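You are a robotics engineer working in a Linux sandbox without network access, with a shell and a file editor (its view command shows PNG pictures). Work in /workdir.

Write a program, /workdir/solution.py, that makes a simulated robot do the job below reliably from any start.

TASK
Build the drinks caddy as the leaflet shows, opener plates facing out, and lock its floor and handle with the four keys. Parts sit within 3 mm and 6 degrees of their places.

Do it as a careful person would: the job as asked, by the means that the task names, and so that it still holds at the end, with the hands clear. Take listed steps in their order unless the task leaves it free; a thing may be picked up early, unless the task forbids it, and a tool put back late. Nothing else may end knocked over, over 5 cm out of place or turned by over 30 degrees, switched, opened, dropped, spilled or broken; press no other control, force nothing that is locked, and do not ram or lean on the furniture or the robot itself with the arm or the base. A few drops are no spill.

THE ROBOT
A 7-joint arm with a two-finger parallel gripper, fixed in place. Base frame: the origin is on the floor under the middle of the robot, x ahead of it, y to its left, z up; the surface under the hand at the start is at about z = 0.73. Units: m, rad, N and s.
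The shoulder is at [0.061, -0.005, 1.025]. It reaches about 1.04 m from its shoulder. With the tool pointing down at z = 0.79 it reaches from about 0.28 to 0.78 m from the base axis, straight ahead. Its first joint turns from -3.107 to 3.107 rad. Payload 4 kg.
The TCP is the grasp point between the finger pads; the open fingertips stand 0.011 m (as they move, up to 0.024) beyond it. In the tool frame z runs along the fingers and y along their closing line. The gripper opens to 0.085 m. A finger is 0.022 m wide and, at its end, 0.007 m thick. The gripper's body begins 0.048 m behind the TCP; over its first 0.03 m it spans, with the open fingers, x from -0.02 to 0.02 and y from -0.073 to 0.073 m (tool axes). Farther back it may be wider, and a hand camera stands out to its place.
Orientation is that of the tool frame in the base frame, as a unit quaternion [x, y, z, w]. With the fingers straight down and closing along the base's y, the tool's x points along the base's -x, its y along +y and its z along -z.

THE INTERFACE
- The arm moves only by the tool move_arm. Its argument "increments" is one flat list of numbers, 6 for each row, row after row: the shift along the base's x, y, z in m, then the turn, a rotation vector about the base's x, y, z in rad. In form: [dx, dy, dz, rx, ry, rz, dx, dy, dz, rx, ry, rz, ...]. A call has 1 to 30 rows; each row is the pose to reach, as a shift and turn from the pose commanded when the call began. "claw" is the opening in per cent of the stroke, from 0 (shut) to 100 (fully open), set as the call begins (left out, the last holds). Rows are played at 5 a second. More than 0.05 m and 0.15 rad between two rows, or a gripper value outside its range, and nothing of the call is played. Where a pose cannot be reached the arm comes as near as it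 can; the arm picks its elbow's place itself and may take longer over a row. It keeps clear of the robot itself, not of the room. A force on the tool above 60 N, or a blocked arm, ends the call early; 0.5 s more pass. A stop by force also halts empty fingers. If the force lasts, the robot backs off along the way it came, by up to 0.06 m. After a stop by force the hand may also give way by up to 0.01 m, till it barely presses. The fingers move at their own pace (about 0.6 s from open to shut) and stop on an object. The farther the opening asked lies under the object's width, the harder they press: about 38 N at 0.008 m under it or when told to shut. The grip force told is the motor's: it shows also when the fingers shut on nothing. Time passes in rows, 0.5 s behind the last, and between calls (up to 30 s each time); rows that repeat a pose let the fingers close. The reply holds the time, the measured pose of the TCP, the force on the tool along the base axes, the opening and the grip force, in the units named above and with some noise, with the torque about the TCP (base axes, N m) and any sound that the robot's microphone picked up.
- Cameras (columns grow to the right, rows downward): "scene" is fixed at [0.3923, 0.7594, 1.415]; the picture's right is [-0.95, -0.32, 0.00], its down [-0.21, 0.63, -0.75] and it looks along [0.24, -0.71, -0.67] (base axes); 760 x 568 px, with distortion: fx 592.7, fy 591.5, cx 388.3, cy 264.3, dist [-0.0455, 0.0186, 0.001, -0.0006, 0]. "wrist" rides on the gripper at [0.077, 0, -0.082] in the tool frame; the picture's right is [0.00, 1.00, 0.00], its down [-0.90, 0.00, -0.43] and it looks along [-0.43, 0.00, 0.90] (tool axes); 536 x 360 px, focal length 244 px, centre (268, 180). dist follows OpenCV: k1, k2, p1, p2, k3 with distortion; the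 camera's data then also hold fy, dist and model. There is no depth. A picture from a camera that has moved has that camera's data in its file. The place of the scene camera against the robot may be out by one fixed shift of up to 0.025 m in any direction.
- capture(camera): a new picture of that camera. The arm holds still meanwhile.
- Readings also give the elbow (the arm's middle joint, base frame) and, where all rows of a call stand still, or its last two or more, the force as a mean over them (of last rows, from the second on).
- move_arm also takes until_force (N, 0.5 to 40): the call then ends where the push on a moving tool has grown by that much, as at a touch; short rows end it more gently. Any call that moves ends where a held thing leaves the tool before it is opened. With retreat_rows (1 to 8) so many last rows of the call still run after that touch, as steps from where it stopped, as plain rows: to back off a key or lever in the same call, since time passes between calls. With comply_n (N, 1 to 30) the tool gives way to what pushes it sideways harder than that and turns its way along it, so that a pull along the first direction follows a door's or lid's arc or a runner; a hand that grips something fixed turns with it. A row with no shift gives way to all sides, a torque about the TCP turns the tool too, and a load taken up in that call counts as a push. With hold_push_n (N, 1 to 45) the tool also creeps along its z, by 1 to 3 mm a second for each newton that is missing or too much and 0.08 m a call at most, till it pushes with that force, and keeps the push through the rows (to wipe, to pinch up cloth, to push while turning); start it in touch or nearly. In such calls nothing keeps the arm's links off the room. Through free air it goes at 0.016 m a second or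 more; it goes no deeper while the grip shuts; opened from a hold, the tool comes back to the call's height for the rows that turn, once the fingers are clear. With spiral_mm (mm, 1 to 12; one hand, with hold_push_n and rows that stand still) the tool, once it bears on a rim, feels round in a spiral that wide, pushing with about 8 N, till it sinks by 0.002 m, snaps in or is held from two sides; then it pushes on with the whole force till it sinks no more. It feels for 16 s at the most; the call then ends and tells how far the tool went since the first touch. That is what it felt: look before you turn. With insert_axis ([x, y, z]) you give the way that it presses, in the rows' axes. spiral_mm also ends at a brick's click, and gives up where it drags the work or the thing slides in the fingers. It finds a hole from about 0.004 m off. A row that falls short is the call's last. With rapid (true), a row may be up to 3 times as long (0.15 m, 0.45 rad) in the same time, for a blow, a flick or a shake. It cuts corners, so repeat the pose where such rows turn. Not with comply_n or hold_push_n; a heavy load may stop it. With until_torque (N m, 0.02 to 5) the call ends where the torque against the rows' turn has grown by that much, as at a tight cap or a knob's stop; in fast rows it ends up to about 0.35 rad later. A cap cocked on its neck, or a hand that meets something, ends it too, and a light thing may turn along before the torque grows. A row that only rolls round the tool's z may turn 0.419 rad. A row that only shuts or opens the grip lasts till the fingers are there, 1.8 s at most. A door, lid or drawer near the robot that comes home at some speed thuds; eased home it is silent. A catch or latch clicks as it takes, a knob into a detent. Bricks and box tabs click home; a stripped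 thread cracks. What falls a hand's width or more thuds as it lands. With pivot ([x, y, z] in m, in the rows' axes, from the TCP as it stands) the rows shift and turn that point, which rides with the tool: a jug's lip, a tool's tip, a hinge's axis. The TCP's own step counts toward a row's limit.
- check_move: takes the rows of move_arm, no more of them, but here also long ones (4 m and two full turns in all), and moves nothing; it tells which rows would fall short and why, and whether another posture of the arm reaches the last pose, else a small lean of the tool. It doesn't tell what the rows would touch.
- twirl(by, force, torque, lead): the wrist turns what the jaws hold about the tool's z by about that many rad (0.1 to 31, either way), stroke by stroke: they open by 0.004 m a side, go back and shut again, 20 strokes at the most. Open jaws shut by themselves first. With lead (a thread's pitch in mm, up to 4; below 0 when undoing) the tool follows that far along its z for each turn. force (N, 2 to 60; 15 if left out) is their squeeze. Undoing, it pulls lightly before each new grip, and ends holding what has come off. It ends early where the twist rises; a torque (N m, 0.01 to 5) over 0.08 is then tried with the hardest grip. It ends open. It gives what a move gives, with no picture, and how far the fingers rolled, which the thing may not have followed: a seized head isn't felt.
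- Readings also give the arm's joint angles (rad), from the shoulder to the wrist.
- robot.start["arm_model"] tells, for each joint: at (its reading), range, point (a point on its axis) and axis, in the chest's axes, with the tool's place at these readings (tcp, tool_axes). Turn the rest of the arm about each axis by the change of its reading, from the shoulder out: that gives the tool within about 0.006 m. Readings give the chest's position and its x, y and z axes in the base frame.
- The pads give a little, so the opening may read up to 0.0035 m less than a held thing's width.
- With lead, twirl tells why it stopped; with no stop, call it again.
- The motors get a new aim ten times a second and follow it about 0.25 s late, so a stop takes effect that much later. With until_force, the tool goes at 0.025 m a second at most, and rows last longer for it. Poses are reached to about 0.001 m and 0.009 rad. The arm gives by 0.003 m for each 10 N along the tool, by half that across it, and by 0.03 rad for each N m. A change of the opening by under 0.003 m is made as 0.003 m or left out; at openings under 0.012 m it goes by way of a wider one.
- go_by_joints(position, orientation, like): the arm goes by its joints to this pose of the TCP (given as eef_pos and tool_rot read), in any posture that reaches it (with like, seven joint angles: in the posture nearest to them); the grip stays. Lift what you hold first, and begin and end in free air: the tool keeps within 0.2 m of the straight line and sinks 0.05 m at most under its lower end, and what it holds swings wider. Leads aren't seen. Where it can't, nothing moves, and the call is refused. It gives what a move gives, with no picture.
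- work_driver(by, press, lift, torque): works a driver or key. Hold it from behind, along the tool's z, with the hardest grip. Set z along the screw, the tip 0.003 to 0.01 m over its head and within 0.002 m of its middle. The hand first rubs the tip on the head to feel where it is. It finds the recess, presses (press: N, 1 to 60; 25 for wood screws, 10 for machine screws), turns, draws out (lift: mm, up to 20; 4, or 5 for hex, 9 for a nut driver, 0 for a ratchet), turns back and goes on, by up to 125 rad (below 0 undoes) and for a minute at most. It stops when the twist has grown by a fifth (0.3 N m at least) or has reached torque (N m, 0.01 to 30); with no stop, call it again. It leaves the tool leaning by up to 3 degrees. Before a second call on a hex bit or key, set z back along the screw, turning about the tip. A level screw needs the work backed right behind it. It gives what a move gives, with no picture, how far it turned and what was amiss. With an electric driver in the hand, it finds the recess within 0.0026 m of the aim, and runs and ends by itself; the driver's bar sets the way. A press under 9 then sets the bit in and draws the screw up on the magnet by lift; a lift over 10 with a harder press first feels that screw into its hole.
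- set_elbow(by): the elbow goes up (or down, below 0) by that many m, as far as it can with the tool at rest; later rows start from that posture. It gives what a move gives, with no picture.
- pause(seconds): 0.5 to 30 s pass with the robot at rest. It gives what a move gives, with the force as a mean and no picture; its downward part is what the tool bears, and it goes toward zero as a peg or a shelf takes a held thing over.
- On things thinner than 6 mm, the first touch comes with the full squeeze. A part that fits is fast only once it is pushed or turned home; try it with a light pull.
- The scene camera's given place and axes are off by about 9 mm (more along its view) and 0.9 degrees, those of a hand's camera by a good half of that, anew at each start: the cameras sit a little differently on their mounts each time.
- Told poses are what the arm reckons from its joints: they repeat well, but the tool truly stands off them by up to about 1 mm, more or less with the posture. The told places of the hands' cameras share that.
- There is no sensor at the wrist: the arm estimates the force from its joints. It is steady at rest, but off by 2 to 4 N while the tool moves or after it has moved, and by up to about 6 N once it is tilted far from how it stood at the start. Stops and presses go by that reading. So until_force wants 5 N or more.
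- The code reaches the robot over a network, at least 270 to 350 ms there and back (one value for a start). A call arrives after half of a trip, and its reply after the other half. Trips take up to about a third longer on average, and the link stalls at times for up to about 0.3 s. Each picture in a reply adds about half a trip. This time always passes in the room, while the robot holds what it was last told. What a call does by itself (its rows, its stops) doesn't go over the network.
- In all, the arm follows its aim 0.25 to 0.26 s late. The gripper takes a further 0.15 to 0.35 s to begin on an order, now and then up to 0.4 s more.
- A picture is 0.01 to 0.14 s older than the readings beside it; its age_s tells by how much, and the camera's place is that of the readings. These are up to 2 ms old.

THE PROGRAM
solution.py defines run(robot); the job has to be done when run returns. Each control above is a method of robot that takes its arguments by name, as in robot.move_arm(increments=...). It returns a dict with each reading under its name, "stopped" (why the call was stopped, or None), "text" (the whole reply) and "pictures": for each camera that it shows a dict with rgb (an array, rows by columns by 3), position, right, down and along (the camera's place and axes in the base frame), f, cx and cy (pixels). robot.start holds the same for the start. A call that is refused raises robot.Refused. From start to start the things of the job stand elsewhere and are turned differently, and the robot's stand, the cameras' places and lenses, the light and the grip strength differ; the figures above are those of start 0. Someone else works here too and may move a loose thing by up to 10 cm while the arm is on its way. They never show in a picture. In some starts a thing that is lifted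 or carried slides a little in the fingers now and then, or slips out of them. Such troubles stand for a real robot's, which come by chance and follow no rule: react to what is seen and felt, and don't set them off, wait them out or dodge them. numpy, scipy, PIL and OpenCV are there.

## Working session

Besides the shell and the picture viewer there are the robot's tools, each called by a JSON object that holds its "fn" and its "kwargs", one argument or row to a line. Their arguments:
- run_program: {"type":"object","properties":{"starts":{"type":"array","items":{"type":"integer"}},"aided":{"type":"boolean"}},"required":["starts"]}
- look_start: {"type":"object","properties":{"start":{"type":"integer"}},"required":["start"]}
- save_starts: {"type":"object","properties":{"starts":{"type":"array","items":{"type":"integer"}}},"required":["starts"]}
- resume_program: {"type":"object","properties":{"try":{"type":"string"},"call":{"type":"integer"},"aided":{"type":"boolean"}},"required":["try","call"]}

Start 0 reads:
time_s: 0.0
eef_pos: [0.5291, -0.1247, 1.0181]
tool_rot: [0.0, 1.0, 0.0, 0.0]
contact_force: [0.0, 0.0, 0.0]
ft_torque: [0.0, 0.0, 0.0]
gripper_width: 0.0852
gripper_force: 0.1
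joint angles: [0.204, 0.508, 0.766, 1.396, -0.351, 1.375, -2.576]
elbow: [0.2662, 0.035, 1.39]
chest position: [-0.0, -0.0, 1.0247]
chest axes: [[1.0, 0.0, 0.0], [0.0, 1.0, 0.0], [0.0, 0.0, 1.0]]
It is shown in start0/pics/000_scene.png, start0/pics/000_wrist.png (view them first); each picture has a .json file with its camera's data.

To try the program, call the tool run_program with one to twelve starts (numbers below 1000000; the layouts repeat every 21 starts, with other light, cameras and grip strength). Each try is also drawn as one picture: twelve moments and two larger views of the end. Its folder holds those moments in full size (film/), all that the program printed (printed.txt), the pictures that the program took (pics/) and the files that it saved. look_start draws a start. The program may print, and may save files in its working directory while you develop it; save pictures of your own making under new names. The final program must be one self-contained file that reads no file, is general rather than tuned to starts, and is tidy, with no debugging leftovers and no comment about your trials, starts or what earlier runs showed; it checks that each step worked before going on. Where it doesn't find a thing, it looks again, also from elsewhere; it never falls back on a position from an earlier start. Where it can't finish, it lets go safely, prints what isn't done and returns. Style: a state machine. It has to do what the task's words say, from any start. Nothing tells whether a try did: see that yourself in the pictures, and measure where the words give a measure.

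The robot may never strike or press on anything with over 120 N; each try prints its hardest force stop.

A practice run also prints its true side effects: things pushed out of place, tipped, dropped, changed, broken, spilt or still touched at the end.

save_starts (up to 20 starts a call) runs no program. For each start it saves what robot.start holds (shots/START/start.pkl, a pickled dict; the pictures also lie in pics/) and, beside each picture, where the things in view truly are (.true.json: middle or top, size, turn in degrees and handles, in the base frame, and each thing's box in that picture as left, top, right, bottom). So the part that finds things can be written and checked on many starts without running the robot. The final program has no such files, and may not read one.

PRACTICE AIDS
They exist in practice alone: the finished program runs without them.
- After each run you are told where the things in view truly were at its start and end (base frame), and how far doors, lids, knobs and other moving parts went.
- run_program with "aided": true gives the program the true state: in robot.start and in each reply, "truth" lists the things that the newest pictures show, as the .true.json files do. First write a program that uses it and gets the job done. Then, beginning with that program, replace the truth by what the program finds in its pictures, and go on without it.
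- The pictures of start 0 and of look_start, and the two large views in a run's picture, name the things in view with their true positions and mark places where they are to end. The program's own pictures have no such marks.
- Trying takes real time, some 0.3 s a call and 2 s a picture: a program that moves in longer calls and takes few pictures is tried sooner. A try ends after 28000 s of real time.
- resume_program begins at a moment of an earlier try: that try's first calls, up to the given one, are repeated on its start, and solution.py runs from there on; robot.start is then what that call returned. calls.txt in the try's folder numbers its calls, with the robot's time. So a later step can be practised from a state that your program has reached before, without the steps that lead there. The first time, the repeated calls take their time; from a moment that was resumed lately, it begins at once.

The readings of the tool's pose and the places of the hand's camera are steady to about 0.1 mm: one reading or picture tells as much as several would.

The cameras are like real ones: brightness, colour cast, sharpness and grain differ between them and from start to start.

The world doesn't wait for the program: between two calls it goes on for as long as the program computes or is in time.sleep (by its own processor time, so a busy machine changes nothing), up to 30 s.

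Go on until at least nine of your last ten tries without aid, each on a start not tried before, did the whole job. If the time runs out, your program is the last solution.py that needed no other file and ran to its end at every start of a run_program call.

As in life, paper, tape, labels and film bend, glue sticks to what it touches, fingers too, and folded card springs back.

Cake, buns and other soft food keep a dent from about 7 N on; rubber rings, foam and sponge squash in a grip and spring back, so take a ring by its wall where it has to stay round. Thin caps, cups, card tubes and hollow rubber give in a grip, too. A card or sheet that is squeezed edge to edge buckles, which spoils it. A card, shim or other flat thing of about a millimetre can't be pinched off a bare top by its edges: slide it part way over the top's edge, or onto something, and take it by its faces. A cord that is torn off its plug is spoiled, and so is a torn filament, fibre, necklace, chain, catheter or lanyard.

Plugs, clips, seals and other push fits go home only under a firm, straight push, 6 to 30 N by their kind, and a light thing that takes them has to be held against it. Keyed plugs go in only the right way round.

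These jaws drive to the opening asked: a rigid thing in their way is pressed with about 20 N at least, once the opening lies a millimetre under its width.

```bash
cd /workdir; ls -laR . | head -50; cat start0/pics/*.json; nproc; free -g; python3 -V
```

```text
.:
total 16
drwxr-xr-x  4 agent agent 4096 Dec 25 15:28 .
drwxr-xr-x 22 root  root  4096 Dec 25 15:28 ..
drwxr-xr-x  2 agent agent 4096 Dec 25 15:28 pics
drwxr-xr-x  3 agent agent 4096 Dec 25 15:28 start0

./pics:
total 8
drwxr-xr-x 2 agent agent 4096 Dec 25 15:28 .
drwxr-xr-x 4 agent agent 4096 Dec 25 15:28 ..

./start0:
total 12
drwxr-xr-x 3 agent agent 4096 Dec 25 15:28 .
drwxr-xr-x 4 agent agent 4096 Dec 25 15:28 ..
drwxr-xr-x 2 agent agent 4096 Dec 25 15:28 pics

./start0/pics:
total 956
drwxr-xr-x 2 agent agent   4096 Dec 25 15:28 .
drwxr-xr-x 3 agent agent   4096 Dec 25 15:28 ..
-rw-r--r-- 1 agent agent    276 Jan  1  1970 000_scene.json
-rw-r--r-- 1 agent agent 636426 Jan  1  1970 000_scene.png
-rw-r--r-- 1 agent agent    195 Jan  1  1970 000_wrist.json
-rw-r--r-- 1 agent agent 321521 Jan  1  1970 000_wrist.png
{"position": [0.3923, 0.7594, 1.415], "right": [-0.9489, -0.3155, 0.0], "down": [-0.2103, 0.6326, -0.7454], "along": [0.2352, -0.7073, -0.6667], "f": 592.7, "cx": 388.3, "cy": 264.3, "fy": 591.5, "dist": [-0.0455, 0.0186, 0.001, -0.0006, 0], "model": "radial", "age_s": 0.054}{"position": [0.4524, -0.1248, 1.0985], "right": [0.0007, 1.0, -0.0015], "down": [0.9026, -0.0, 0.4305], "along": [0.4305, -0.0016, -0.9026], "f": 244.1, "cx": 268.0, "cy": 180.0, "age_s": 0.054}2
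               total        used        free      shared  buff/cache   available
Mem:               3           0           3           0           0           3
Swap:              0           0           0
Python 3.13.15
```

View /workdir/start0/pics/000_scene.png

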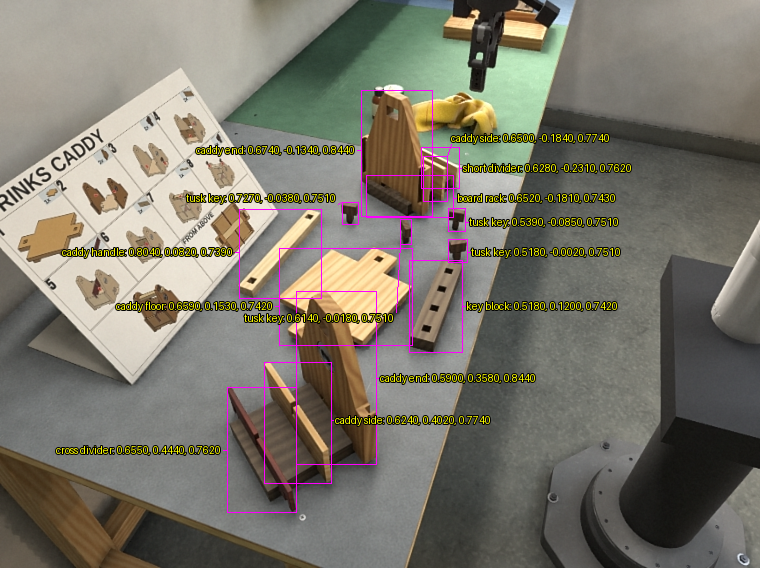

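View /workdir/start0/pics/000_wrist.png

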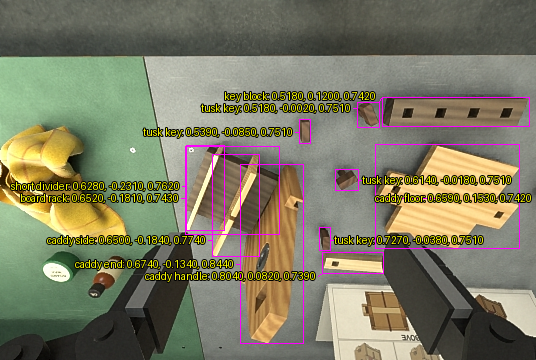

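{"fn": "save_starts", "kwargs": {
  "starts": [0,1,2,3,4,5,6,7,8,9,10,11,12,13,14,15,16,17,18,19]
}}

```text
shots/0: start.pkl, pics/000_scene.true.json, pics/000_wrist.true.json
shots/1: start.pkl, pics/000_scene.true.json, pics/000_wrist.true.json
shots/2: start.pkl, pics/000_scene.true.json, pics/000_wrist.true.json
shots/3: start.pkl, pics/000_scene.true.json, pics/000_wrist.true.json
shots/4: start.pkl, pics/000_scene.true.json, pics/000_wrist.true.json
shots/5: start.pkl, pics/000_scene.true.json, pics/000_wrist.true.json
shots/6: start.pkl, pics/000_scene.true.json, pics/000_wrist.true.json
shots/7: start.pkl, pics/000_scene.true.json, pics/000_wrist.true.json
shots/8: start.pkl, pics/000_scene.true.json, pics/000_wrist.true.json
shots/9: start.pkl, pics/000_scene.true.json, pics/000_wrist.true.json
shots/10: start.pkl, pics/000_scene.true.json, pics/000_wrist.true.json
shots/11: start.pkl, pics/000_scene.true.json, pics/000_wrist.true.json
shots/12: start.pkl, pics/000_scene.true.json, pics/000_wrist.true.json
shots/13: start.pkl, pics/000_scene.true.json, pics/000_wrist.true.json
shots/14: start.pkl, pics/000_scene.true.json, pics/000_wrist.true.json
shots/15: start.pkl, pics/000_scene.true.json, pics/000_wrist.true.json
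shots/16: start.pkl, pics/000_scene.true.json, pics/000_wrist.true.json
shots/17: start.pkl, pics/000_scene.true.json, pics/000_wrist.true.json
shots/18: start.pkl, pics/000_scene.true.json, pics/000_wrist.true.json
shots/19: start.pkl, pics/000_scene.true.json, pics/000_wrist.true.json
```

{"fn": "look_start", "kwargs": {
  "start": 1
}}

```text
time_s: 0.0
eef_pos: [0.2477, 0.3579, 1.0145]
tool_rot: [-0.001, 1.0, 0.0, 0.0]
contact_force: [0.0, 0.0, 0.0]
ft_torque: [0.0, 0.0, 0.0]
gripper_width: 0.0853
gripper_force: 0.0
joint angles: [1.084, 0.26, 0.0, 1.658, 0.0, 1.222, 2.058]
elbow: [0.1149, 0.0929, 1.4311]
chest position: [-0.0, 0.0001, 1.025]
chest axes: [[1.0, 0.0004, 0.0], [-0.0004, 1.0, 0.0], [0.0, 0.0, 1.0]]
pictures: runs/002_start1/pics/000_scene.png, runs/002_start1/pics/000_wrist.png
```

```bash
cd /workdir; ls -R shots/0 runs; cat shots/0/pics/000_scene.true.json; echo; cat shots/0/pics/000_wrist.true.json; python3 -c "
import pickle
d=pickle.load(open('shots/0/start.pkl','rb'))
for k,v in d.items():
    if k=='pictures':
        for c,p in v.items(): print(c,{a:(b.shape if hasattr(b,'shape') else b) for a,b in p.items()})
    else: print(k,v)
"; pip list 2>/dev/null
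```

```text
runs:
002_start1

runs/002_start1:
pics

runs/002_start1/pics:
000_scene.json
000_scene.png
000_wrist.json
000_wrist.png

shots/0:
pics
start.pkl

shots/0/pics:
000_scene.json
000_scene.png
000_scene.true.json
000_wrist.json
000_wrist.png
000_wrist.true.json
{"time_s": 0.0, "things": [{"name": "caddy floor", "centre": [0.659, 0.153, 0.742], "size": [0.224, 0.16, 0.024], "yaw": -105.0, "tilt": 0, "foot_top_z": [0.73, 0.754], "box": [279, 248, 412, 345]}, {"name": "caddy end", "centre": [0.59, 0.358, 0.844], "size": [0.018, 0.16, 0.212], "yaw": 53.0, "tilt": 0, "foot_top_z": [0.738, 0.95], "box": [296, 291, 376, 464]}, {"name": "caddy side", "centre": [0.624, 0.402, 0.774], "size": [0.008, 0.15, 0.072], "yaw": -127.0, "tilt": 0, "foot_top_z": [0.738, 0.81], "box": [264, 362, 331, 483]}, {"name": "cross divider", "centre": [0.655, 0.444, 0.762], "size": [0.006, 0.168, 0.048], "yaw": -127.0, "tilt": 0, "foot_top_z": [0.738, 0.786], "box": [227, 387, 296, 512]}, {"name": "caddy end", "centre": [0.674, -0.134, 0.844], "size": [0.018, 0.16, 0.212], "yaw": -115.0, "tilt": 0, "foot_top_z": [0.738, 0.95], "box": [361, 90, 432, 216]}, {"name": "caddy side", "centre": [0.65, -0.184, 0.774], "size": [0.008, 0.15, 0.072], "yaw": -115.0, "tilt": 0, "foot_top_z": [0.738, 0.81], "box": [423, 156, 447, 201]}, {"name": "short divider", "centre": [0.628, -0.231, 0.762], "size": [0.006, 0.134, 0.048], "yaw": -115.0, "tilt": 0, "foot_top_z": [0.738, 0.786], "box": [421, 147, 459, 188]}, {"name": "caddy handle", "centre": [0.804, 0.082, 0.739], "size": [0.224, 0.026, 0.018], "yaw": 84.0, "tilt": 0, "foot_top_z": [0.73, 0.748], "box": [239, 209, 321, 298]}, {"name": "tusk key", "centre": [0.539, -0.085, 0.751], "size": [0.011, 0.028, 0.042], "yaw": 93.0, "tilt": 0, "foot_top_z": [0.73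, 0.772], "box": [448, 208, 465, 231]}, {"name": "tusk key", "centre": [0.518, -0.002, 0.751], "size": [0.011, 0.028, 0.042], "yaw": 122.0, "tilt": 0, "foot_top_z": [0.73, 0.772], "box": [448, 239, 467, 262]}, {"name": "tusk key", "centre": [0.727, -0.038, 0.751], "size": [0.011, 0.028, 0.042], "yaw": -85.0, "tilt": 0, "foot_top_z": [0.73, 0.772], "box": [342, 202, 358, 224]}, {"name": "tusk key", "centre": [0.614, -0.018, 0.751], "size": [0.011, 0.028, 0.042], "yaw": 36.0, "tilt": 0, "foot_top_z": [0.73, 0.772], "box": [400, 219, 411, 244]}, {"name": "board rack", "centre": [0.652, -0.181, 0.743], "size": [0.147, 0.11, 0.026], "yaw": -115.0, "tilt": 0, "foot_top_z": [0.73, 0.756], "box": [366, 175, 453, 217]}, {"name": "key block", "centre": [0.518, 0.12, 0.742], "size": [0.176, 0.036, 0.024], "yaw": -90.0, "tilt": 0, "foot_top_z": [0.73, 0.754], "box": [409, 260, 462, 352]}]}
{"time_s": 0.0, "things": [{"name": "caddy floor", "centre": [0.659, 0.153, 0.742], "size": [0.224, 0.16, 0.024], "yaw": -105.0, "tilt": 0, "foot_top_z": [0.73, 0.754], "box": [375, 144, 519, 248]}, {"name": "caddy end", "centre": [0.59, 0.358, 0.844], "size": [0.018, 0.16, 0.212], "yaw": 53.0, "tilt": 0, "foot_top_z": [0.738, 0.95]}, {"name": "caddy side", "centre": [0.624, 0.402, 0.774], "size": [0.008, 0.15, 0.072], "yaw": -127.0, "tilt": 0, "foot_top_z": [0.738, 0.81]}, {"name": "cross divider", "centre": [0.655, 0.444, 0.762], "size": [0.006, 0.168, 0.048], "yaw": -127.0, "tilt": 0, "foot_top_z": [0.738, 0.786]}, {"name": "caddy end", "centre": [0.674, -0.134, 0.844], "size": [0.018, 0.16, 0.212], "yaw": -115.0, "tilt": 0, "foot_top_z": [0.738, 0.95], "box": [240, 164, 303, 343]}, {"name": "caddy side", "centre": [0.65, -0.184, 0.774], "size": [0.008, 0.15, 0.072], "yaw": -115.0, "tilt": 0, "foot_top_z":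 [0.738, 0.81], "box": [212, 154, 259, 256]}, {"name": "short divider", "centre": [0.628, -0.231, 0.762], "size": [0.006, 0.134, 0.048], "yaw": -115.0, "tilt": 0, "foot_top_z": [0.738, 0.786], "box": [186, 145, 224, 230]}, {"name": "caddy handle", "centre": [0.804, 0.082, 0.739], "size": [0.224, 0.026, 0.018], "yaw": 84.0, "tilt": 0, "foot_top_z": [0.73, 0.748], "box": [322, 252, 383, 273]}, {"name": "tusk key", "centre": [0.539, -0.085, 0.751], "size": [0.011, 0.028, 0.042], "yaw": 93.0, "tilt": 0, "foot_top_z": [0.73, 0.772], "box": [299, 119, 310, 143]}, {"name": "tusk key", "centre": [0.518, -0.002, 0.751], "size": [0.011, 0.028, 0.042], "yaw": 122.0, "tilt": 0, "foot_top_z": [0.73, 0.772], "box": [357, 102, 379, 127]}, {"name": "tusk key", "centre": [0.727, -0.038, 0.751], "size": [0.011, 0.028, 0.042], "yaw": -85.0, "tilt": 0, "foot_top_z": [0.73, 0.772], "box": [319, 227, 330, 250]}, {"name": "tusk key", "centre": [0.614, -0.018, 0.751], "size": [0.011, 0.028, 0.042], "yaw": 36.0, "tilt": 0, "foot_top_z": [0.73, 0.772], "box": [335, 169, 358, 190]}, {"name": "board rack", "centre": [0.652, -0.181, 0.743], "size": [0.147, 0.11, 0.026], "yaw": -115.0, "tilt": 0, "foot_top_z": [0.73, 0.756], "box": [185, 146, 279, 234]}, {"name": "key block", "centre": [0.518, 0.12, 0.742], "size": [0.176, 0.036, 0.024], "yaw": -90.0, "tilt": 0, "foot_top_z": [0.73, 0.754], "box": [382, 97, 529, 126]}]}stopped None
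text time_s: 0.0
eef_pos: [0.5291, -0.1247, 1.0181]
tool_rot: [0.0, 1.0, 0.0, 0.0]
contact_force: [0.0, 0.0, 0.0]
ft_torque: [0.0, 0.0, 0.0]
gripper_width: 0.0852
gripper_force: 0.1
joint angles: [0.204, 0.508, 0.766, 1.396, -0.351, 1.375, -2.576]
elbow: [0.2662, 0.035, 1.39]
chest position: [-0.0, -0.0, 1.0247]
chest axes: [[1.0, 0.0, 0.0], [0.0, 1.0, 0.0], [0.0, 0.0, 1.0]]
time_s 0.0
eef_pos [0.5291, -0.1247, 1.0181]
tool_rot [0.0, 1.0, 0.0, 0.0]
contact_force [0.0, 0.0, 0.0]
ft_torque [0.0, 0.0, 0.0]
gripper_width 0.0852
gripper_force 0.1
joint angles [0.204, 0.508, 0.766, 1.396, -0.351, 1.375, -2.576]
elbow [0.2662, 0.035, 1.39]
chest position [-0.0, -0.0, 1.0247]
chest axes [[1.0, 0.0, 0.0], [0.0, 1.0, 0.0], [0.0, 0.0, 1.0]]
scene {'position': (3,), 'right': (3,), 'down': (3,), 'along': (3,), 'f': 592.7, 'cx': 388.3, 'cy': 264.3, 'fy': 591.5, 'dist': (5,), 'model': 'radial', 'age_s': 0.054, 'rgb': (568, 760, 3)}
wrist {'position': (3,), 'right': (3,), 'down': (3,), 'along': (3,), 'f': 244.1, 'cx': 268.0, 'cy': 180.0, 'age_s': 0.054, 'rgb': (360, 536, 3)}
arm_model {'at': [0.20351, 0.50772, 0.7662, 1.39626, -0.35081, 1.37602, -2.57558], 'range': [[-3.05433, 3.05433], [-2.19911, 2.19911], [-3.05433, 3.05433], [0.03491, 2.53073], [-3.05433, 3.05433], [-2.04204, 2.04204], [-3.05433, 3.05433]], 'point': [[0.06, 0.0, -0.1284], [0.0611, -0.0053, 0.0], [0.1625, 0.0092, 0.1838], [0.2656, 0.0351, 0.3655], [0.441, -0.0693, 0.3231], [0.5288, -0.1249, 0.3026], [0.5289, -0.1248, 0.1352]], 'axis': [[0.0, 0.0, 1.0], [-0.2021, 0.9794, 0.0], [-0.4761, -0.0983, -0.8739], [0.4478, 0.8282, -0.3371], [-0.828, 0.5263, 0.1932], [0.5364, 0.8439, 0.0], [-0.0003, 0.0001, 1.0]], 'slides': [False, False, False, False, False, False, False], 'tcp': [0.529, -0.1248, -0.0069], 'tool_axes': [[-1.0,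 0.0003, -0.0003], [0.0003, 1.0, -0.0001], [0.0003, -0.0001, -1.0]]}
```

View /workdir/runs/002_start1/pics/000_scene.png

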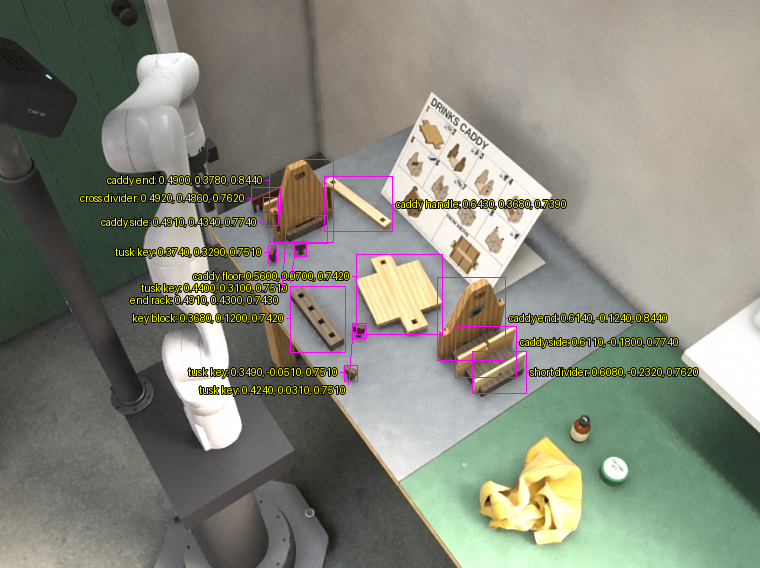

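View /workdir/shots/0/pics/000_scene.png

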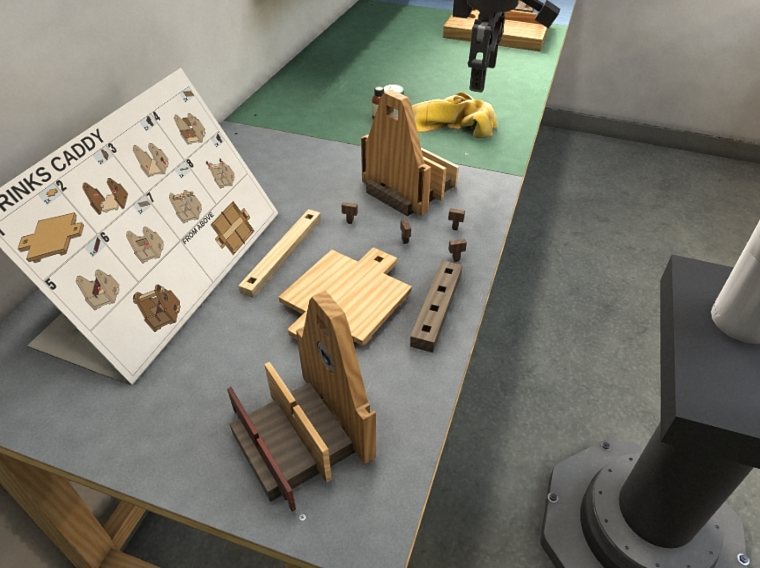

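```bash
cd /workdir; cat > tab.py <<'E'
import json,pickle,sys
for s in range(20):
    d=pickle.load(open(f'shots/{s}/start.pkl','rb'))
    t=json.load(open(f'shots/{s}/pics/000_scene.true.json'))['things']
    print('==',s,d['eef_pos'],d['tool_rot'],d['joint angles'],d['pictures']['scene']['position'],d['pictures']['scene']['rgb'].shape,d['pictures']['wrist']['rgb'].shape,d['pictures']['wrist']['f'], d['arm_model']['point'][1])
    for x in t: print('   ',x['name'],x['centre'],x['size'],x['yaw'],x['tilt'], [k for k in x if k not in('name','centre','size','yaw','tilt','foot_top_z','box')] or '')
E
python3 tab.py | head -170
python3 -c "
from PIL import Image
for k in range(0,20,6):
    M=Image.new('RGB',(760*3,568*2))
    for i in range(6):
        if k+i<20: M.paste(Image.open(f'shots/{k+i}/pics/000_scene.png'),(760*(i%3),568*(i//3)))
    M.save(f'pics/m{k}.png')
"
```

```text
== 0 [0.5291, -0.1247, 1.0181] [0.0, 1.0, 0.0, 0.0] [0.204, 0.508, 0.766, 1.396, -0.351, 1.375, -2.576] [0.3923 0.7594 1.415 ] (568, 760, 3) (360, 536, 3) 244.1 [0.0611, -0.0053, 0.0]
    caddy floor [0.659, 0.153, 0.742] [0.224, 0.16, 0.024] -105.0 0 
    caddy end [0.59, 0.358, 0.844] [0.018, 0.16, 0.212] 53.0 0 
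    caddy side [0.624, 0.402, 0.774] [0.008, 0.15, 0.072] -127.0 0 
    cross divider [0.655, 0.444, 0.762] [0.006, 0.168, 0.048] -127.0 0 
    caddy end [0.674, -0.134, 0.844] [0.018, 0.16, 0.212] -115.0 0 
    caddy side [0.65, -0.184, 0.774] [0.008, 0.15, 0.072] -115.0 0 
    short divider [0.628, -0.231, 0.762] [0.006, 0.134, 0.048] -115.0 0 
    caddy handle [0.804, 0.082, 0.739] [0.224, 0.026, 0.018] 84.0 0 
    tusk key [0.539, -0.085, 0.751] [0.011, 0.028, 0.042] 93.0 0 
    tusk key [0.518, -0.002, 0.751] [0.011, 0.028, 0.042] 122.0 0 
    tusk key [0.727, -0.038, 0.751] [0.011, 0.028, 0.042] -85.0 0 
    tusk key [0.614, -0.018, 0.751] [0.011, 0.028, 0.042] 36.0 0 
    board rack [0.652, -0.181, 0.743] [0.147, 0.11, 0.026] -115.0 0 
    key block [0.518, 0.12, 0.742] [0.176, 0.036, 0.024] -90.0 0 
== 1 [0.2477, 0.3579, 1.0145] [-0.001, 1.0, 0.0, 0.0] [1.084, 0.26, 0.0, 1.658, 0.0, 1.222, 2.058] [-0.0682 -0.7826  2.176 ] (568, 760, 3) (360, 536, 3) 244.1 [0.0647, -0.0025, 0.0]
    caddy floor [0.56, 0.07, 0.742] [0.224, 0.16, 0.024] -102.0 0 
    caddy end [0.49, 0.378, 0.844] [0.018, 0.16, 0.212] 89.0 0 
    caddy side [0.491, 0.434, 0.774] [0.008, 0.15, 0.072] -91.0 0 
    cross divider [0.492, 0.486, 0.762] [0.006, 0.168, 0.048] -91.0 0 
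    caddy end [0.614, -0.124, 0.844] [0.018, 0.16, 0.212] -93.0 0 
    caddy side [0.611, -0.18, 0.774] [0.008, 0.15, 0.072] -93.0 0 
    short divider [0.608, -0.232, 0.762] [0.006, 0.134, 0.048] -93.0 0 
    caddy handle [0.643, 0.368, 0.739] [0.224, 0.026, 0.018] -80.0 0 
    tusk key [0.44, 0.31, 0.751] [0.011, 0.028, 0.042] 69.0 0 
    tusk key [0.374, 0.329, 0.751] [0.011, 0.028, 0.042] 132.0 0 
    tusk key [0.424, 0.031, 0.751] [0.011, 0.028, 0.042] 42.0 0 
    tusk key [0.349, -0.051, 0.751] [0.011, 0.028, 0.042] 25.0 0 
    end rack [0.491, 0.43, 0.743] [0.147, 0.11, 0.026] -91.0 0 
    key block [0.368, 0.12, 0.742] [0.176, 0.036, 0.024] -90.0 0 
== 2 [0.4813, -0.0833, 1.0775] [0.001, 1.0, 0.0, 0.0] [0.227, 0.304, 0.595, 1.436, -0.171, 1.452, -2.775] [0.2617 0.7057 1.8911] (568, 760, 3) (360, 536, 3) 244.1 [0.0612, -0.0052, 0.0]
    caddy floor [0.609, 0.081, 0.742] [0.224, 0.16, 0.024] -81.0 0 
    caddy end [0.615, 0.319, 0.844] [0.018, 0.16, 0.212] 65.0 0 
    caddy side [0.638, 0.37, 0.774] [0.008, 0.15, 0.072] -115.0 0 
    cross divider [0.66, 0.417, 0.762] [0.006, 0.168, 0.048] -115.0 0 
    caddy end [0.714, -0.186, 0.844] [0.018, 0.16, 0.212] -104.0 0 
    caddy side [0.7, -0.24, 0.774] [0.008, 0.15, 0.072] -104.0 0 
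    short divider [0.687, -0.29, 0.762] [0.006, 0.134, 0.048] -104.0 0 
    caddy handle [0.747, 0.075, 0.739] [0.224, 0.026, 0.018] -89.0 0 
    tusk key [0.624, -0.114, 0.751] [0.011, 0.028, 0.042] 67.0 0 
    tusk key [0.666, 0.242, 0.751] [0.011, 0.028, 0.042] -67.0 0 
    tusk key [0.503, -0.144, 0.751] [0.011, 0.028, 0.042] 119.0 0 
    tusk key [0.528, 0.239, 0.751] [0.011, 0.028, 0.042] -164.0 0 
    key block [0.468, 0.07, 0.742] [0.176, 0.036, 0.024] -90.0 0 
    board rack [0.701, -0.236, 0.743] [0.147, 0.11, 0.026] -104.0 0 
== 3 [0.4574, 0.2119, 0.9826] [0.0, 1.0, 0.0, 0.0] [0.098, 0.457, -0.583, 1.562, 0.264, 1.201, 2.414] [-0.0072  0.9441  1.6555] (568, 760, 3) (360, 536, 3) 244.1 [0.0605, -0.0054, 0.0]
    caddy floor [0.572, 0.143, 0.742] [0.224, 0.16, 0.024] -90.0 0 
    caddy end [0.564, 0.386, 0.844] [0.018, 0.16, 0.212] 99.0 0 
    caddy side [0.554, 0.441, 0.774] [0.008, 0.15, 0.072] -81.0 0 
    cross divider [0.546, 0.492, 0.762] [0.006, 0.168, 0.048] -81.0 0 
    caddy end [0.535, -0.097, 0.844] [0.018, 0.16, 0.212] -97.0 0 
    caddy side [0.528, -0.153, 0.774] [0.008, 0.15, 0.072] -97.0 0 
    short divider [0.521, -0.204, 0.762] [0.006, 0.134, 0.048] -97.0 0 
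    caddy handle [0.693, 0.16, 0.739] [0.224, 0.026, 0.018] -87.0 0 
    tusk key [0.433, -0.036, 0.751] [0.011, 0.028, 0.042] 148.0 0 
    tusk key [0.4, 0.427, 0.751] [0.011, 0.028, 0.042] 9.0 0 
    tusk key [0.42, -0.076, 0.751] [0.011, 0.028, 0.042] 96.0 0 
    tusk key [0.616, -0.029, 0.751] [0.011, 0.028, 0.042] 84.0 0 
    key block [0.418, 0.12, 0.742] [0.176, 0.036, 0.024] -90.0 0 
    end rack [0.555, 0.437, 0.743] [0.147, 0.11, 0.026] -81.0 0 
    caddy leaflet [0.828, 0.096, 0.863] [0.42, 0.193, 0.265] -89.0 0 
    board rack [0.528, -0.149, 0.743] [0.147, 0.11, 0.026] -97.0 0 
== 4 [0.4797, 0.2554, 1.0255] [0.0, 1.0, 0.0, 0.0] [0.269, 0.496, -0.456, 1.323, 0.215, 1.37, 2.423] [0.0618 0.6545 1.4279] (568, 760, 3) (360, 536, 3) 244.1 [0.0614, -0.0052, 0.0]
    caddy floor [0.557, 0.245, 0.742] [0.224, 0.16, 0.024] -90.0 0 
    caddy end [0.564, 0.441, 0.844] [0.018, 0.16, 0.212] 84.0 0 
    caddy side [0.57, 0.497, 0.774] [0.008, 0.15, 0.072] -96.0 0 
    cross divider [0.576, 0.549, 0.762] [0.006, 0.168, 0.048] -96.0 0 
    caddy end [0.577, -0.023, 0.844] [0.018, 0.16, 0.212] -87.0 0 
    caddy side [0.58, -0.079, 0.774] [0.008, 0.15, 0.072] -87.0 0 
    short divider [0.583, -0.131, 0.762] [0.006, 0.134, 0.048] -87.0 0 
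    caddy handle [0.69, 0.212, 0.739] [0.224, 0.026, 0.018] -81.0 0 
    tusk key [0.431, 0.413, 0.751] [0.011, 0.028, 0.042] 130.0 0 
    tusk key [0.564, 0.039, 0.751] [0.011, 0.028, 0.042] -167.0 0 
    tusk key [0.383, 0.047, 0.751] [0.011, 0.028, 0.042] -106.0 0 
    tusk key [0.472, 0.07, 0.751] [0.011, 0.028, 0.042] 2.0 0 
    key block [0.418, 0.22, 0.742] [0.176, 0.036, 0.024] -90.0 0 
    end rack [0.57, 0.493, 0.743] [0.147, 0.11, 0.026] -96.0 0 
    caddy leaflet [0.874, 0.269, 0.863] [0.42, 0.193, 0.265] -79.0 0 
    board rack [0.58, -0.075, 0.743] [0.147, 0.11, 0.026] -87.0 0 
== 5 [0.4746, 0.2655, 1.0666] [-0.001, 1.0, 0.0, 0.001] [0.38, 0.461, -0.318, 1.216, 0.14, 1.484, 2.464] [ 0.2431 -0.3022  1.5012] (568, 760, 3) (360, 536, 3) 244.1 [0.062, -0.005, 0.0]
    caddy floor [0.613, 0.22, 0.742] [0.224, 0.16, 0.024] -90.0 0 
    caddy end [0.602, 0.458, 0.844] [0.018, 0.16, 0.212] 126.0 0 
    caddy side [0.569, 0.503, 0.774] [0.008, 0.15, 0.072] -54.0 0 
    cross divider [0.538, 0.545, 0.762] [0.006, 0.168, 0.048] -54.0 0 
    caddy end [0.537, 0.022, 0.844] [0.018, 0.16, 0.212] -95.0 0 
    caddy side [0.533, -0.034, 0.774] [0.008, 0.15, 0.072] -95.0 0 
    short divider [0.529, -0.085, 0.762] [0.006, 0.134, 0.048] -95.0 0 
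    caddy handle [0.731, 0.208, 0.739] [0.224, 0.026, 0.018] 89.0 0 
    tusk key [0.761, 0.374, 0.751] [0.011, 0.028, 0.042] -41.0 0 
    tusk key [0.581, 0.363, 0.751] [0.011, 0.028, 0.042] 11.0 0 
    tusk key [0.505, 0.169, 0.751] [0.011, 0.028, 0.042] 149.0 0 
    tusk key [0.618, -0.132, 0.751] [0.011, 0.028, 0.042] -92.0 0 
    key block [0.468, 0.22, 0.742] [0.176, 0.036, 0.024] -90.0 0 
    end rack [0.571, 0.5, 0.743] [0.147, 0.11, 0.026] -54.0 0 
    board rack [0.533, -0.03, 0.743] [0.147, 0.11, 0.026] -95.0 0 
== 6 [0.504, -0.2033, 0.9999] [0.001, 1.0, 0.0, 0.001] [-0.035, 0.504, 0.642, 1.424, -0.305, 1.311, -2.449] [-0.2511  0.7789  2.1961] (568, 760, 3) (360, 536, 3) 244.1 [0.0598, -0.0054, 0.0]
    caddy floor [0.546, 0.154, 0.742] [0.224, 0.16, 0.024] -96.0 0 
    caddy end [0.478, 0.45, 0.844] [0.018, 0.16, 0.212] 86.0 0 
    caddy side [0.482, 0.506, 0.774] [0.008, 0.15, 0.072] -94.0 0 
    cross divider [0.486, 0.558, 0.762] [0.006, 0.168, 0.048] -94.0 0 
    caddy end [0.567, -0.015, 0.844] [0.018, 0.16, 0.212] -84.0 0 
    caddy side [0.574, -0.071, 0.774] [0.008, 0.15, 0.072] -84.0 0 
    short divider [0.579, -0.122, 0.762] [0.006, 0.134, 0.048] -84.0 0 
    caddy handle [0.689, 0.235, 0.739] [0.224, 0.026, 0.018] -96.0 0 
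    tusk key [0.558, 0.371, 0.751] [0.011, 0.028, 0.042] 142.0 0 
    tusk key [0.426, 0.359, 0.751] [0.011, 0.028, 0.042] -131.0 0 
    tusk key [0.398, 0.089, 0.751] [0.011, 0.028, 0.042] -99.0 0 
    tusk key [0.695, 0.065, 0.751] [0.011, 0.028, 0.042] -94.0 0 
    board rack [0.573, -0.067, 0.743] [0.147, 0.11, 0.026] -84.0 0 Traceback (most recent call last):
  File "/workdir/tab.py", line 6, in <module>
    for x in t: print('   ',x['name'],x['centre'],x['size'],x['yaw'],x['tilt'], [k for k in x if k not in('name','centre','size','yaw','tilt','foot_top_z','box')] or '')
                                                  ~^^^^^^^^
KeyError: 'size'
```

View /workdir/pics/m0.png

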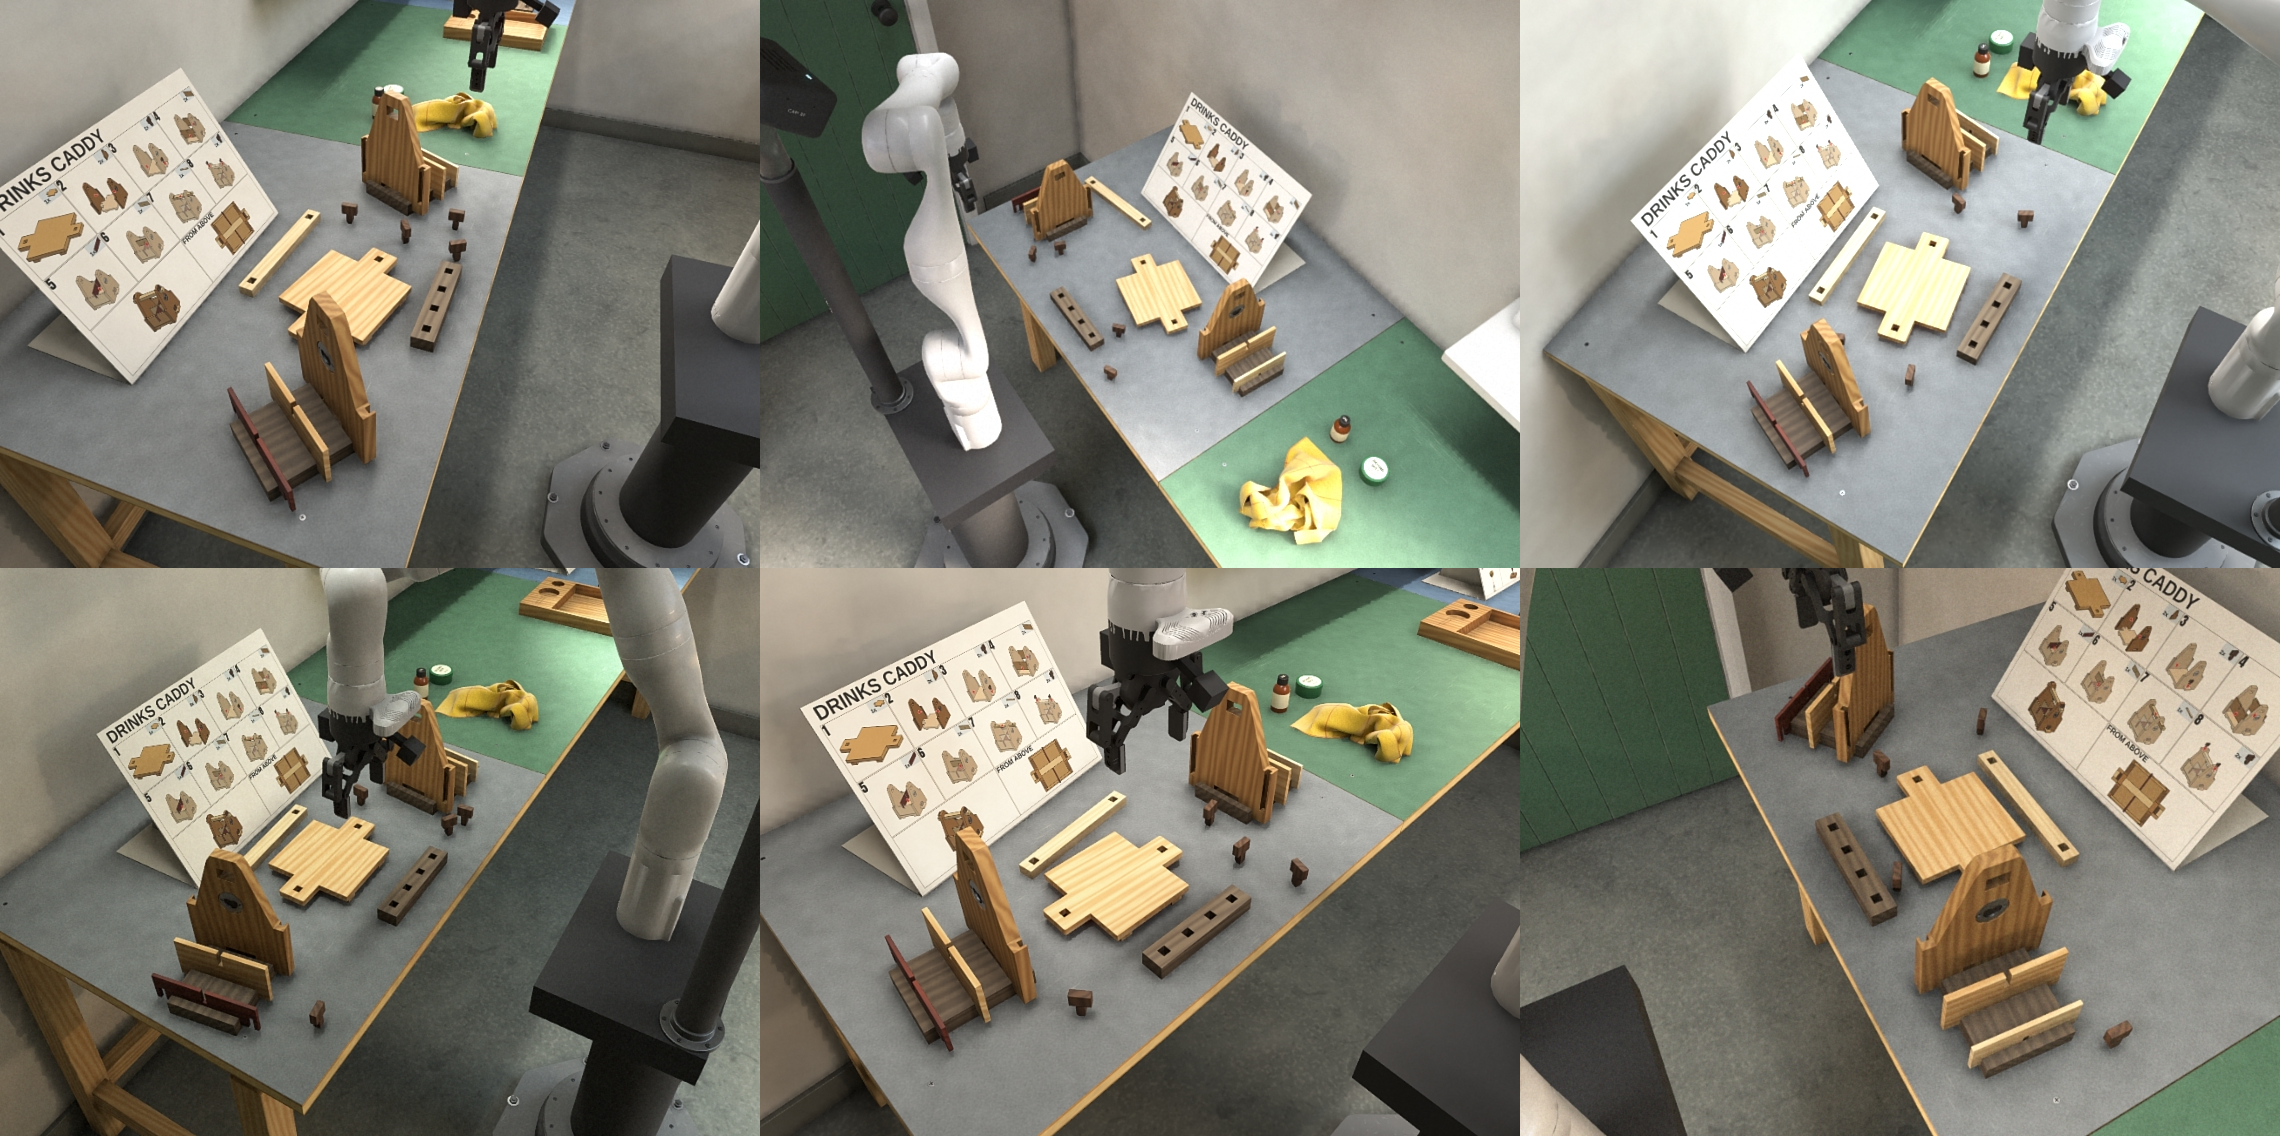

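```bash
cd /workdir; cat > tab.py <<'E'
import json,pickle,sys
for s in range(20):
    d=pickle.load(open(f'shots/{s}/start.pkl','rb'))
    t=json.load(open(f'shots/{s}/pics/000_scene.true.json'))['things']
    o=f"{s} eef{d['eef_pos']} "
    for x in t:
        if x['name'] in('caddy side','cross divider','short divider'): continue
        if 'size' not in x: o+=' '+str(x); continue
        o+=f" {x['name'].replace('caddy ','').replace('tusk ','')}({x['centre'][0]},{x['centre'][1]},{x['yaw']:.0f})"
    print(o)
E
python3 tab.py; python3 -c "import scipy,cv2,numpy,PIL;print(scipy.__version__,cv2.__version__,numpy.__version__,PIL.__version__)"; python3 -c "import matplotlib" ; python3 -c "import numba"; which gcc
```

```text
0 eef[0.5291, -0.1247, 1.0181]  floor(0.659,0.153,-105) end(0.59,0.358,53) end(0.674,-0.134,-115) handle(0.804,0.082,84) key(0.539,-0.085,93) key(0.518,-0.002,122) key(0.727,-0.038,-85) key(0.614,-0.018,36) board rack(0.652,-0.181,-115) key block(0.518,0.12,-90)
1 eef[0.2477, 0.3579, 1.0145]  floor(0.56,0.07,-102) end(0.49,0.378,89) end(0.614,-0.124,-93) handle(0.643,0.368,-80) key(0.44,0.31,69) key(0.374,0.329,132) key(0.424,0.031,42) key(0.349,-0.051,25) end rack(0.491,0.43,-91) key block(0.368,0.12,-90)
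2 eef[0.4813, -0.0833, 1.0775]  floor(0.609,0.081,-81) end(0.615,0.319,65) end(0.714,-0.186,-104) handle(0.747,0.075,-89) key(0.624,-0.114,67) key(0.666,0.242,-67) key(0.503,-0.144,119) key(0.528,0.239,-164) key block(0.468,0.07,-90) board rack(0.701,-0.236,-104)
3 eef[0.4574, 0.2119, 0.9826]  floor(0.572,0.143,-90) end(0.564,0.386,99) end(0.535,-0.097,-97) handle(0.693,0.16,-87) key(0.433,-0.036,148) key(0.4,0.427,9) key(0.42,-0.076,96) key(0.616,-0.029,84) key block(0.418,0.12,-90) end rack(0.555,0.437,-81) leaflet(0.828,0.096,-89) board rack(0.528,-0.149,-97)
4 eef[0.4797, 0.2554, 1.0255]  floor(0.557,0.245,-90) end(0.564,0.441,84) end(0.577,-0.023,-87) handle(0.69,0.212,-81) key(0.431,0.413,130) key(0.564,0.039,-167) key(0.383,0.047,-106) key(0.472,0.07,2) key block(0.418,0.22,-90) end rack(0.57,0.493,-96) leaflet(0.874,0.269,-79) board rack(0.58,-0.075,-87)
5 eef[0.4746, 0.2655, 1.0666]  floor(0.613,0.22,-90) end(0.602,0.458,126) end(0.537,0.022,-95) handle(0.731,0.208,89) key(0.761,0.374,-41) key(0.581,0.363,11) key(0.505,0.169,149) key(0.618,-0.132,-92) key block(0.468,0.22,-90) end rack(0.571,0.5,-54) board rack(0.533,-0.03,-95)
6 eef[0.504, -0.2033, 0.9999]  floor(0.546,0.154,-96) end(0.478,0.45,86) end(0.567,-0.015,-84) handle(0.689,0.235,-96) key(0.558,0.371,142) key(0.426,0.359,-131) key(0.398,0.089,-99) key(0.695,0.065,-94) board rack(0.573,-0.067,-84) {'name': 'polishing cloth', 'centre': [0.53, -0.38, 0.751], 'corners': [[0.44, -0.338, 0.731], [0.49, -0.45, 0.732], [0.641, -0.412, 0.731], [0.653, -0.293, 0.731]], 'top_z': 0.792, 'own_corners': [[0.442, -0.346, 0.739], [0.489, -0.389, 0.732], [0.492, -0.433, 0.755], [0.653, -0.293, 0.731]], 'lies_open': 0.28, 'box': [485, 144, 573, 203]} oil bottle(0.708,-0.33,-90) board wax tin(0.708,-0.43,-90)
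7 eef[0.2698, 0.393, 1.0072]  floor(0.574,0.125,-93) end(0.557,0.363,74) end(0.605,-0.123,-70) handle(0.72,0.152,-91) key(0.395,-0.023,131) key(0.388,0.302,83) key(0.581,0.273,98) key(0.466,-0.052,-169) end rack(0.571,0.413,-106) key block(0.418,0.12,-90)
8 eef[0.3713, 0.2208, 0.9854]  floor(0.613,0.174,-92) end(0.614,0.347,79) end(0.521,-0.083,-96) handle(0.739,0.166,-90) key(0.521,0.448,-109) key(0.515,0.025,35) key(0.578,0.0,107) key(0.689,-0.002,-102) key block(0.468,0.17,-90) end rack(0.624,0.398,-101)
9 eef[0.4467, -0.1092, 1.0567]  floor(0.546,0.097,-89) end(0.628,0.344,101) end(0.518,-0.081,-75) handle(0.692,0.131,-81) key(0.56,0.24,-46) key(0.659,-0.048,23) key(0.458,0.4,61) key(0.388,-0.021,-103) board rack(0.531,-0.131,-75) key block(0.418,0.12,-90)
10 eef[0.4798, -0.2038, 1.0618]  floor(0.662,0.138,-84) end(0.639,0.317,109) end(0.737,-0.095,-114) handle(0.809,0.219,96) key(0.825,-0.001,-144) key(0.59,-0.017,24) key(0.57,-0.111,-32) key(0.489,-0.007,-89) board rack(0.715,-0.143,-114) {'name': 'polishing cloth', 'centre': [0.63, -0.48, 0.751], 'corners': [[0.54, -0.438, 0.731], [0.59, -0.55, 0.732], [0.741, -0.512, 0.731], [0.753, -0.393, 0.731]], 'top_z': 0.792, 'own_corners': [[0.543, -0.446, 0.739], [0.589, -0.489, 0.732], [0.592, -0.533, 0.755], [0.753, -0.393, 0.731]], 'lies_open': 0.28, 'box': [415, 63, 517, 121]}
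11 eef[0.4455, -0.1129, 1.0804]  floor(0.627,0.208,-88) end(0.491,0.447,57) end(0.567,-0.022,-123) handle(0.76,0.22,-86) key(0.51,0.319,-21) key(0.429,0.076,-164) key(0.74,0.044,-115) key(0.705,0.36,-139) board rack(0.539,-0.066,-123) {'name': 'polishing cloth', 'centre': [0.58, -0.38, 0.751], 'corners': [[0.49, -0.338, 0.731], [0.54, -0.45, 0.732], [0.691, -0.412, 0.731], [0.703, -0.293, 0.731]], 'top_z': 0.792, 'own_corners': [[0.492, -0.346, 0.739], [0.539, -0.389, 0.732], [0.542, -0.433, 0.755], [0.703, -0.293, 0.731]], 'lies_open': 0.28, 'box': [448, 70, 559, 131]}
12 eef[0.4863, -0.0605, 1.0087]  floor(0.613,0.12,-90) end(0.62,0.322,95) end(0.573,-0.065,-126) handle(0.747,0.114,-91) key(0.442,0.253,-37) key(0.602,0.262,138) key(0.506,0.03,12) key(0.507,0.293,166) board rack(0.543,-0.107,-126) key block(0.468,0.12,-90)
13 eef[0.4597, 0.0279, 1.0442]  floor(0.574,0.062,-95) end(0.587,0.237,97) end(0.661,-0.186,-103) handle(0.703,0.032,-87) key(0.455,-0.136,150) key(0.547,-0.114,33) key(0.386,0.195,-123) key(0.425,0.262,34) key block(0.418,0.07,-90) end rack(0.58,0.289,-83) board rack(0.649,-0.237,-103)
14 eef[0.4865, 0.2408, 1.0543]  floor(0.545,0.233,85) end(0.571,0.424,105) end(0.549,-0.092,-94) handle(0.675,0.085,-93) key(0.423,0.503,-101) key(0.361,0.16,21) key(0.42,-0.126,-112) key(0.405,0.455,-73) key block(0.418,0.17,-90) end rack(0.557,0.474,-75) leaflet(0.863,0.211,-84)
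15 eef[0.2234, 0.4123, 1.0442]  floor(0.56,0.316,-89) end(0.513,0.513,110) end(0.557,0.039,-112) handle(0.691,0.248,-86) key(0.428,0.105,58) key(0.579,0.131,-110) key(0.538,0.172,-162) key(0.399,0.384,-63) key block(0.418,0.27,-90) end rack(0.495,0.562,-70)
16 eef[0.4869, -0.2416, 0.993]  floor(0.52,0.049,-91) end(0.592,0.328,85) end(0.576,-0.167,-111) handle(0.637,0.151,87) key(0.413,0.238,57) key(0.452,-0.14,-149) key(0.397,-0.222,28) key(0.413,-0.096,-128) board rack(0.557,-0.216,-111) oil bottle(0.658,-0.48,-90) {'name': 'polishing cloth', 'centre': [0.48, -0.53, 0.751], 'corners': [[0.39, -0.488, 0.731], [0.44, -0.6, 0.732], [0.591, -0.562, 0.731], [0.603, -0.443, 0.731]], 'top_z': 0.792, 'own_corners': [[0.392, -0.496, 0.739], [0.439, -0.539, 0.732], [0.442, -0.583, 0.755], [0.603, -0.443, 0.731]], 'lies_open': 0.28, 'box': [430, 104, 534, 151]} leaflet(0.793,-0.023,-96)
17 eef[0.4767, -0.2605, 1.0318]  floor(0.675,0.098,-86) end(0.647,0.326,89) end(0.588,-0.107,-79) handle(0.825,0.166,-91) key(0.523,0.279,-172) key(0.682,-0.05,-90) key(0.624,0.258,10) key(0.483,0.182,18) board rack(0.598,-0.158,-79) {'name': 'polishing cloth', 'centre': [0.63, -0.48, 0.751], 'corners': [[0.54, -0.438, 0.731], [0.59, -0.55, 0.732], [0.741, -0.512, 0.731], [0.753, -0.393, 0.731]], 'top_z': 0.792, 'own_corners': [[0.543, -0.446, 0.739], [0.589, -0.489, 0.732], [0.592, -0.533, 0.755], [0.753, -0.393, 0.731]], 'lies_open': 0.28, 'box': [475, 195, 562, 236]}
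18 eef[0.4537, -0.0751, 1.0793]  floor(0.513,0.27,-90) end(0.421,0.506,66) end(0.59,0.073,-102) handle(0.677,0.397,-96) key(0.358,0.424,10) key(0.409,0.265,-10) key(0.608,0.426,-156) key(0.372,-0.014,70) board rack(0.579,0.022,-102) {'name': 'polishing cloth', 'centre': [0.48, -0.33, 0.751], 'corners': [[0.39, -0.288, 0.731], [0.44, -0.4, 0.732], [0.591, -0.362, 0.731], [0.603, -0.243, 0.731]], 'top_z': 0.792, 'own_corners': [[0.392, -0.296, 0.739], [0.439, -0.339, 0.732], [0.442, -0.383, 0.755], [0.603, -0.243, 0.731]], 'lies_open': 0.28, 'box': [484, 147, 597, 192]} oil bottle(0.658,-0.28,-90)
19 eef[0.5405, -0.0569, 0.9997]  floor(0.522,0.128,-91) end(0.45,0.31,77) end(0.601,-0.133,-85) handle(0.648,0.037,92) key(0.572,0.276,129) key(0.476,-0.152,13) key(0.56,-0.067,-13) key(0.482,-0.056,53) board rack(0.606,-0.185,-85) key block(0.368,0.12,-90) leaflet(0.802,0.208,-84)
1.16.1 4.12.0 2.3.5 12.3.0Traceback (most recent call last):
  File "<string>", line 1, in <module>
    import matplotlib
ModuleNotFoundError: No module named 'matplotlib'
Traceback (most recent call last):
  File "<string>", line 1, in <module>
    import numba
ModuleNotFoundError: No module named 'numba'
which: no gcc in (/usr/local/sbin:/usr/local/bin:/usr/sbin:/usr/bin:/sbin:/bin)
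```

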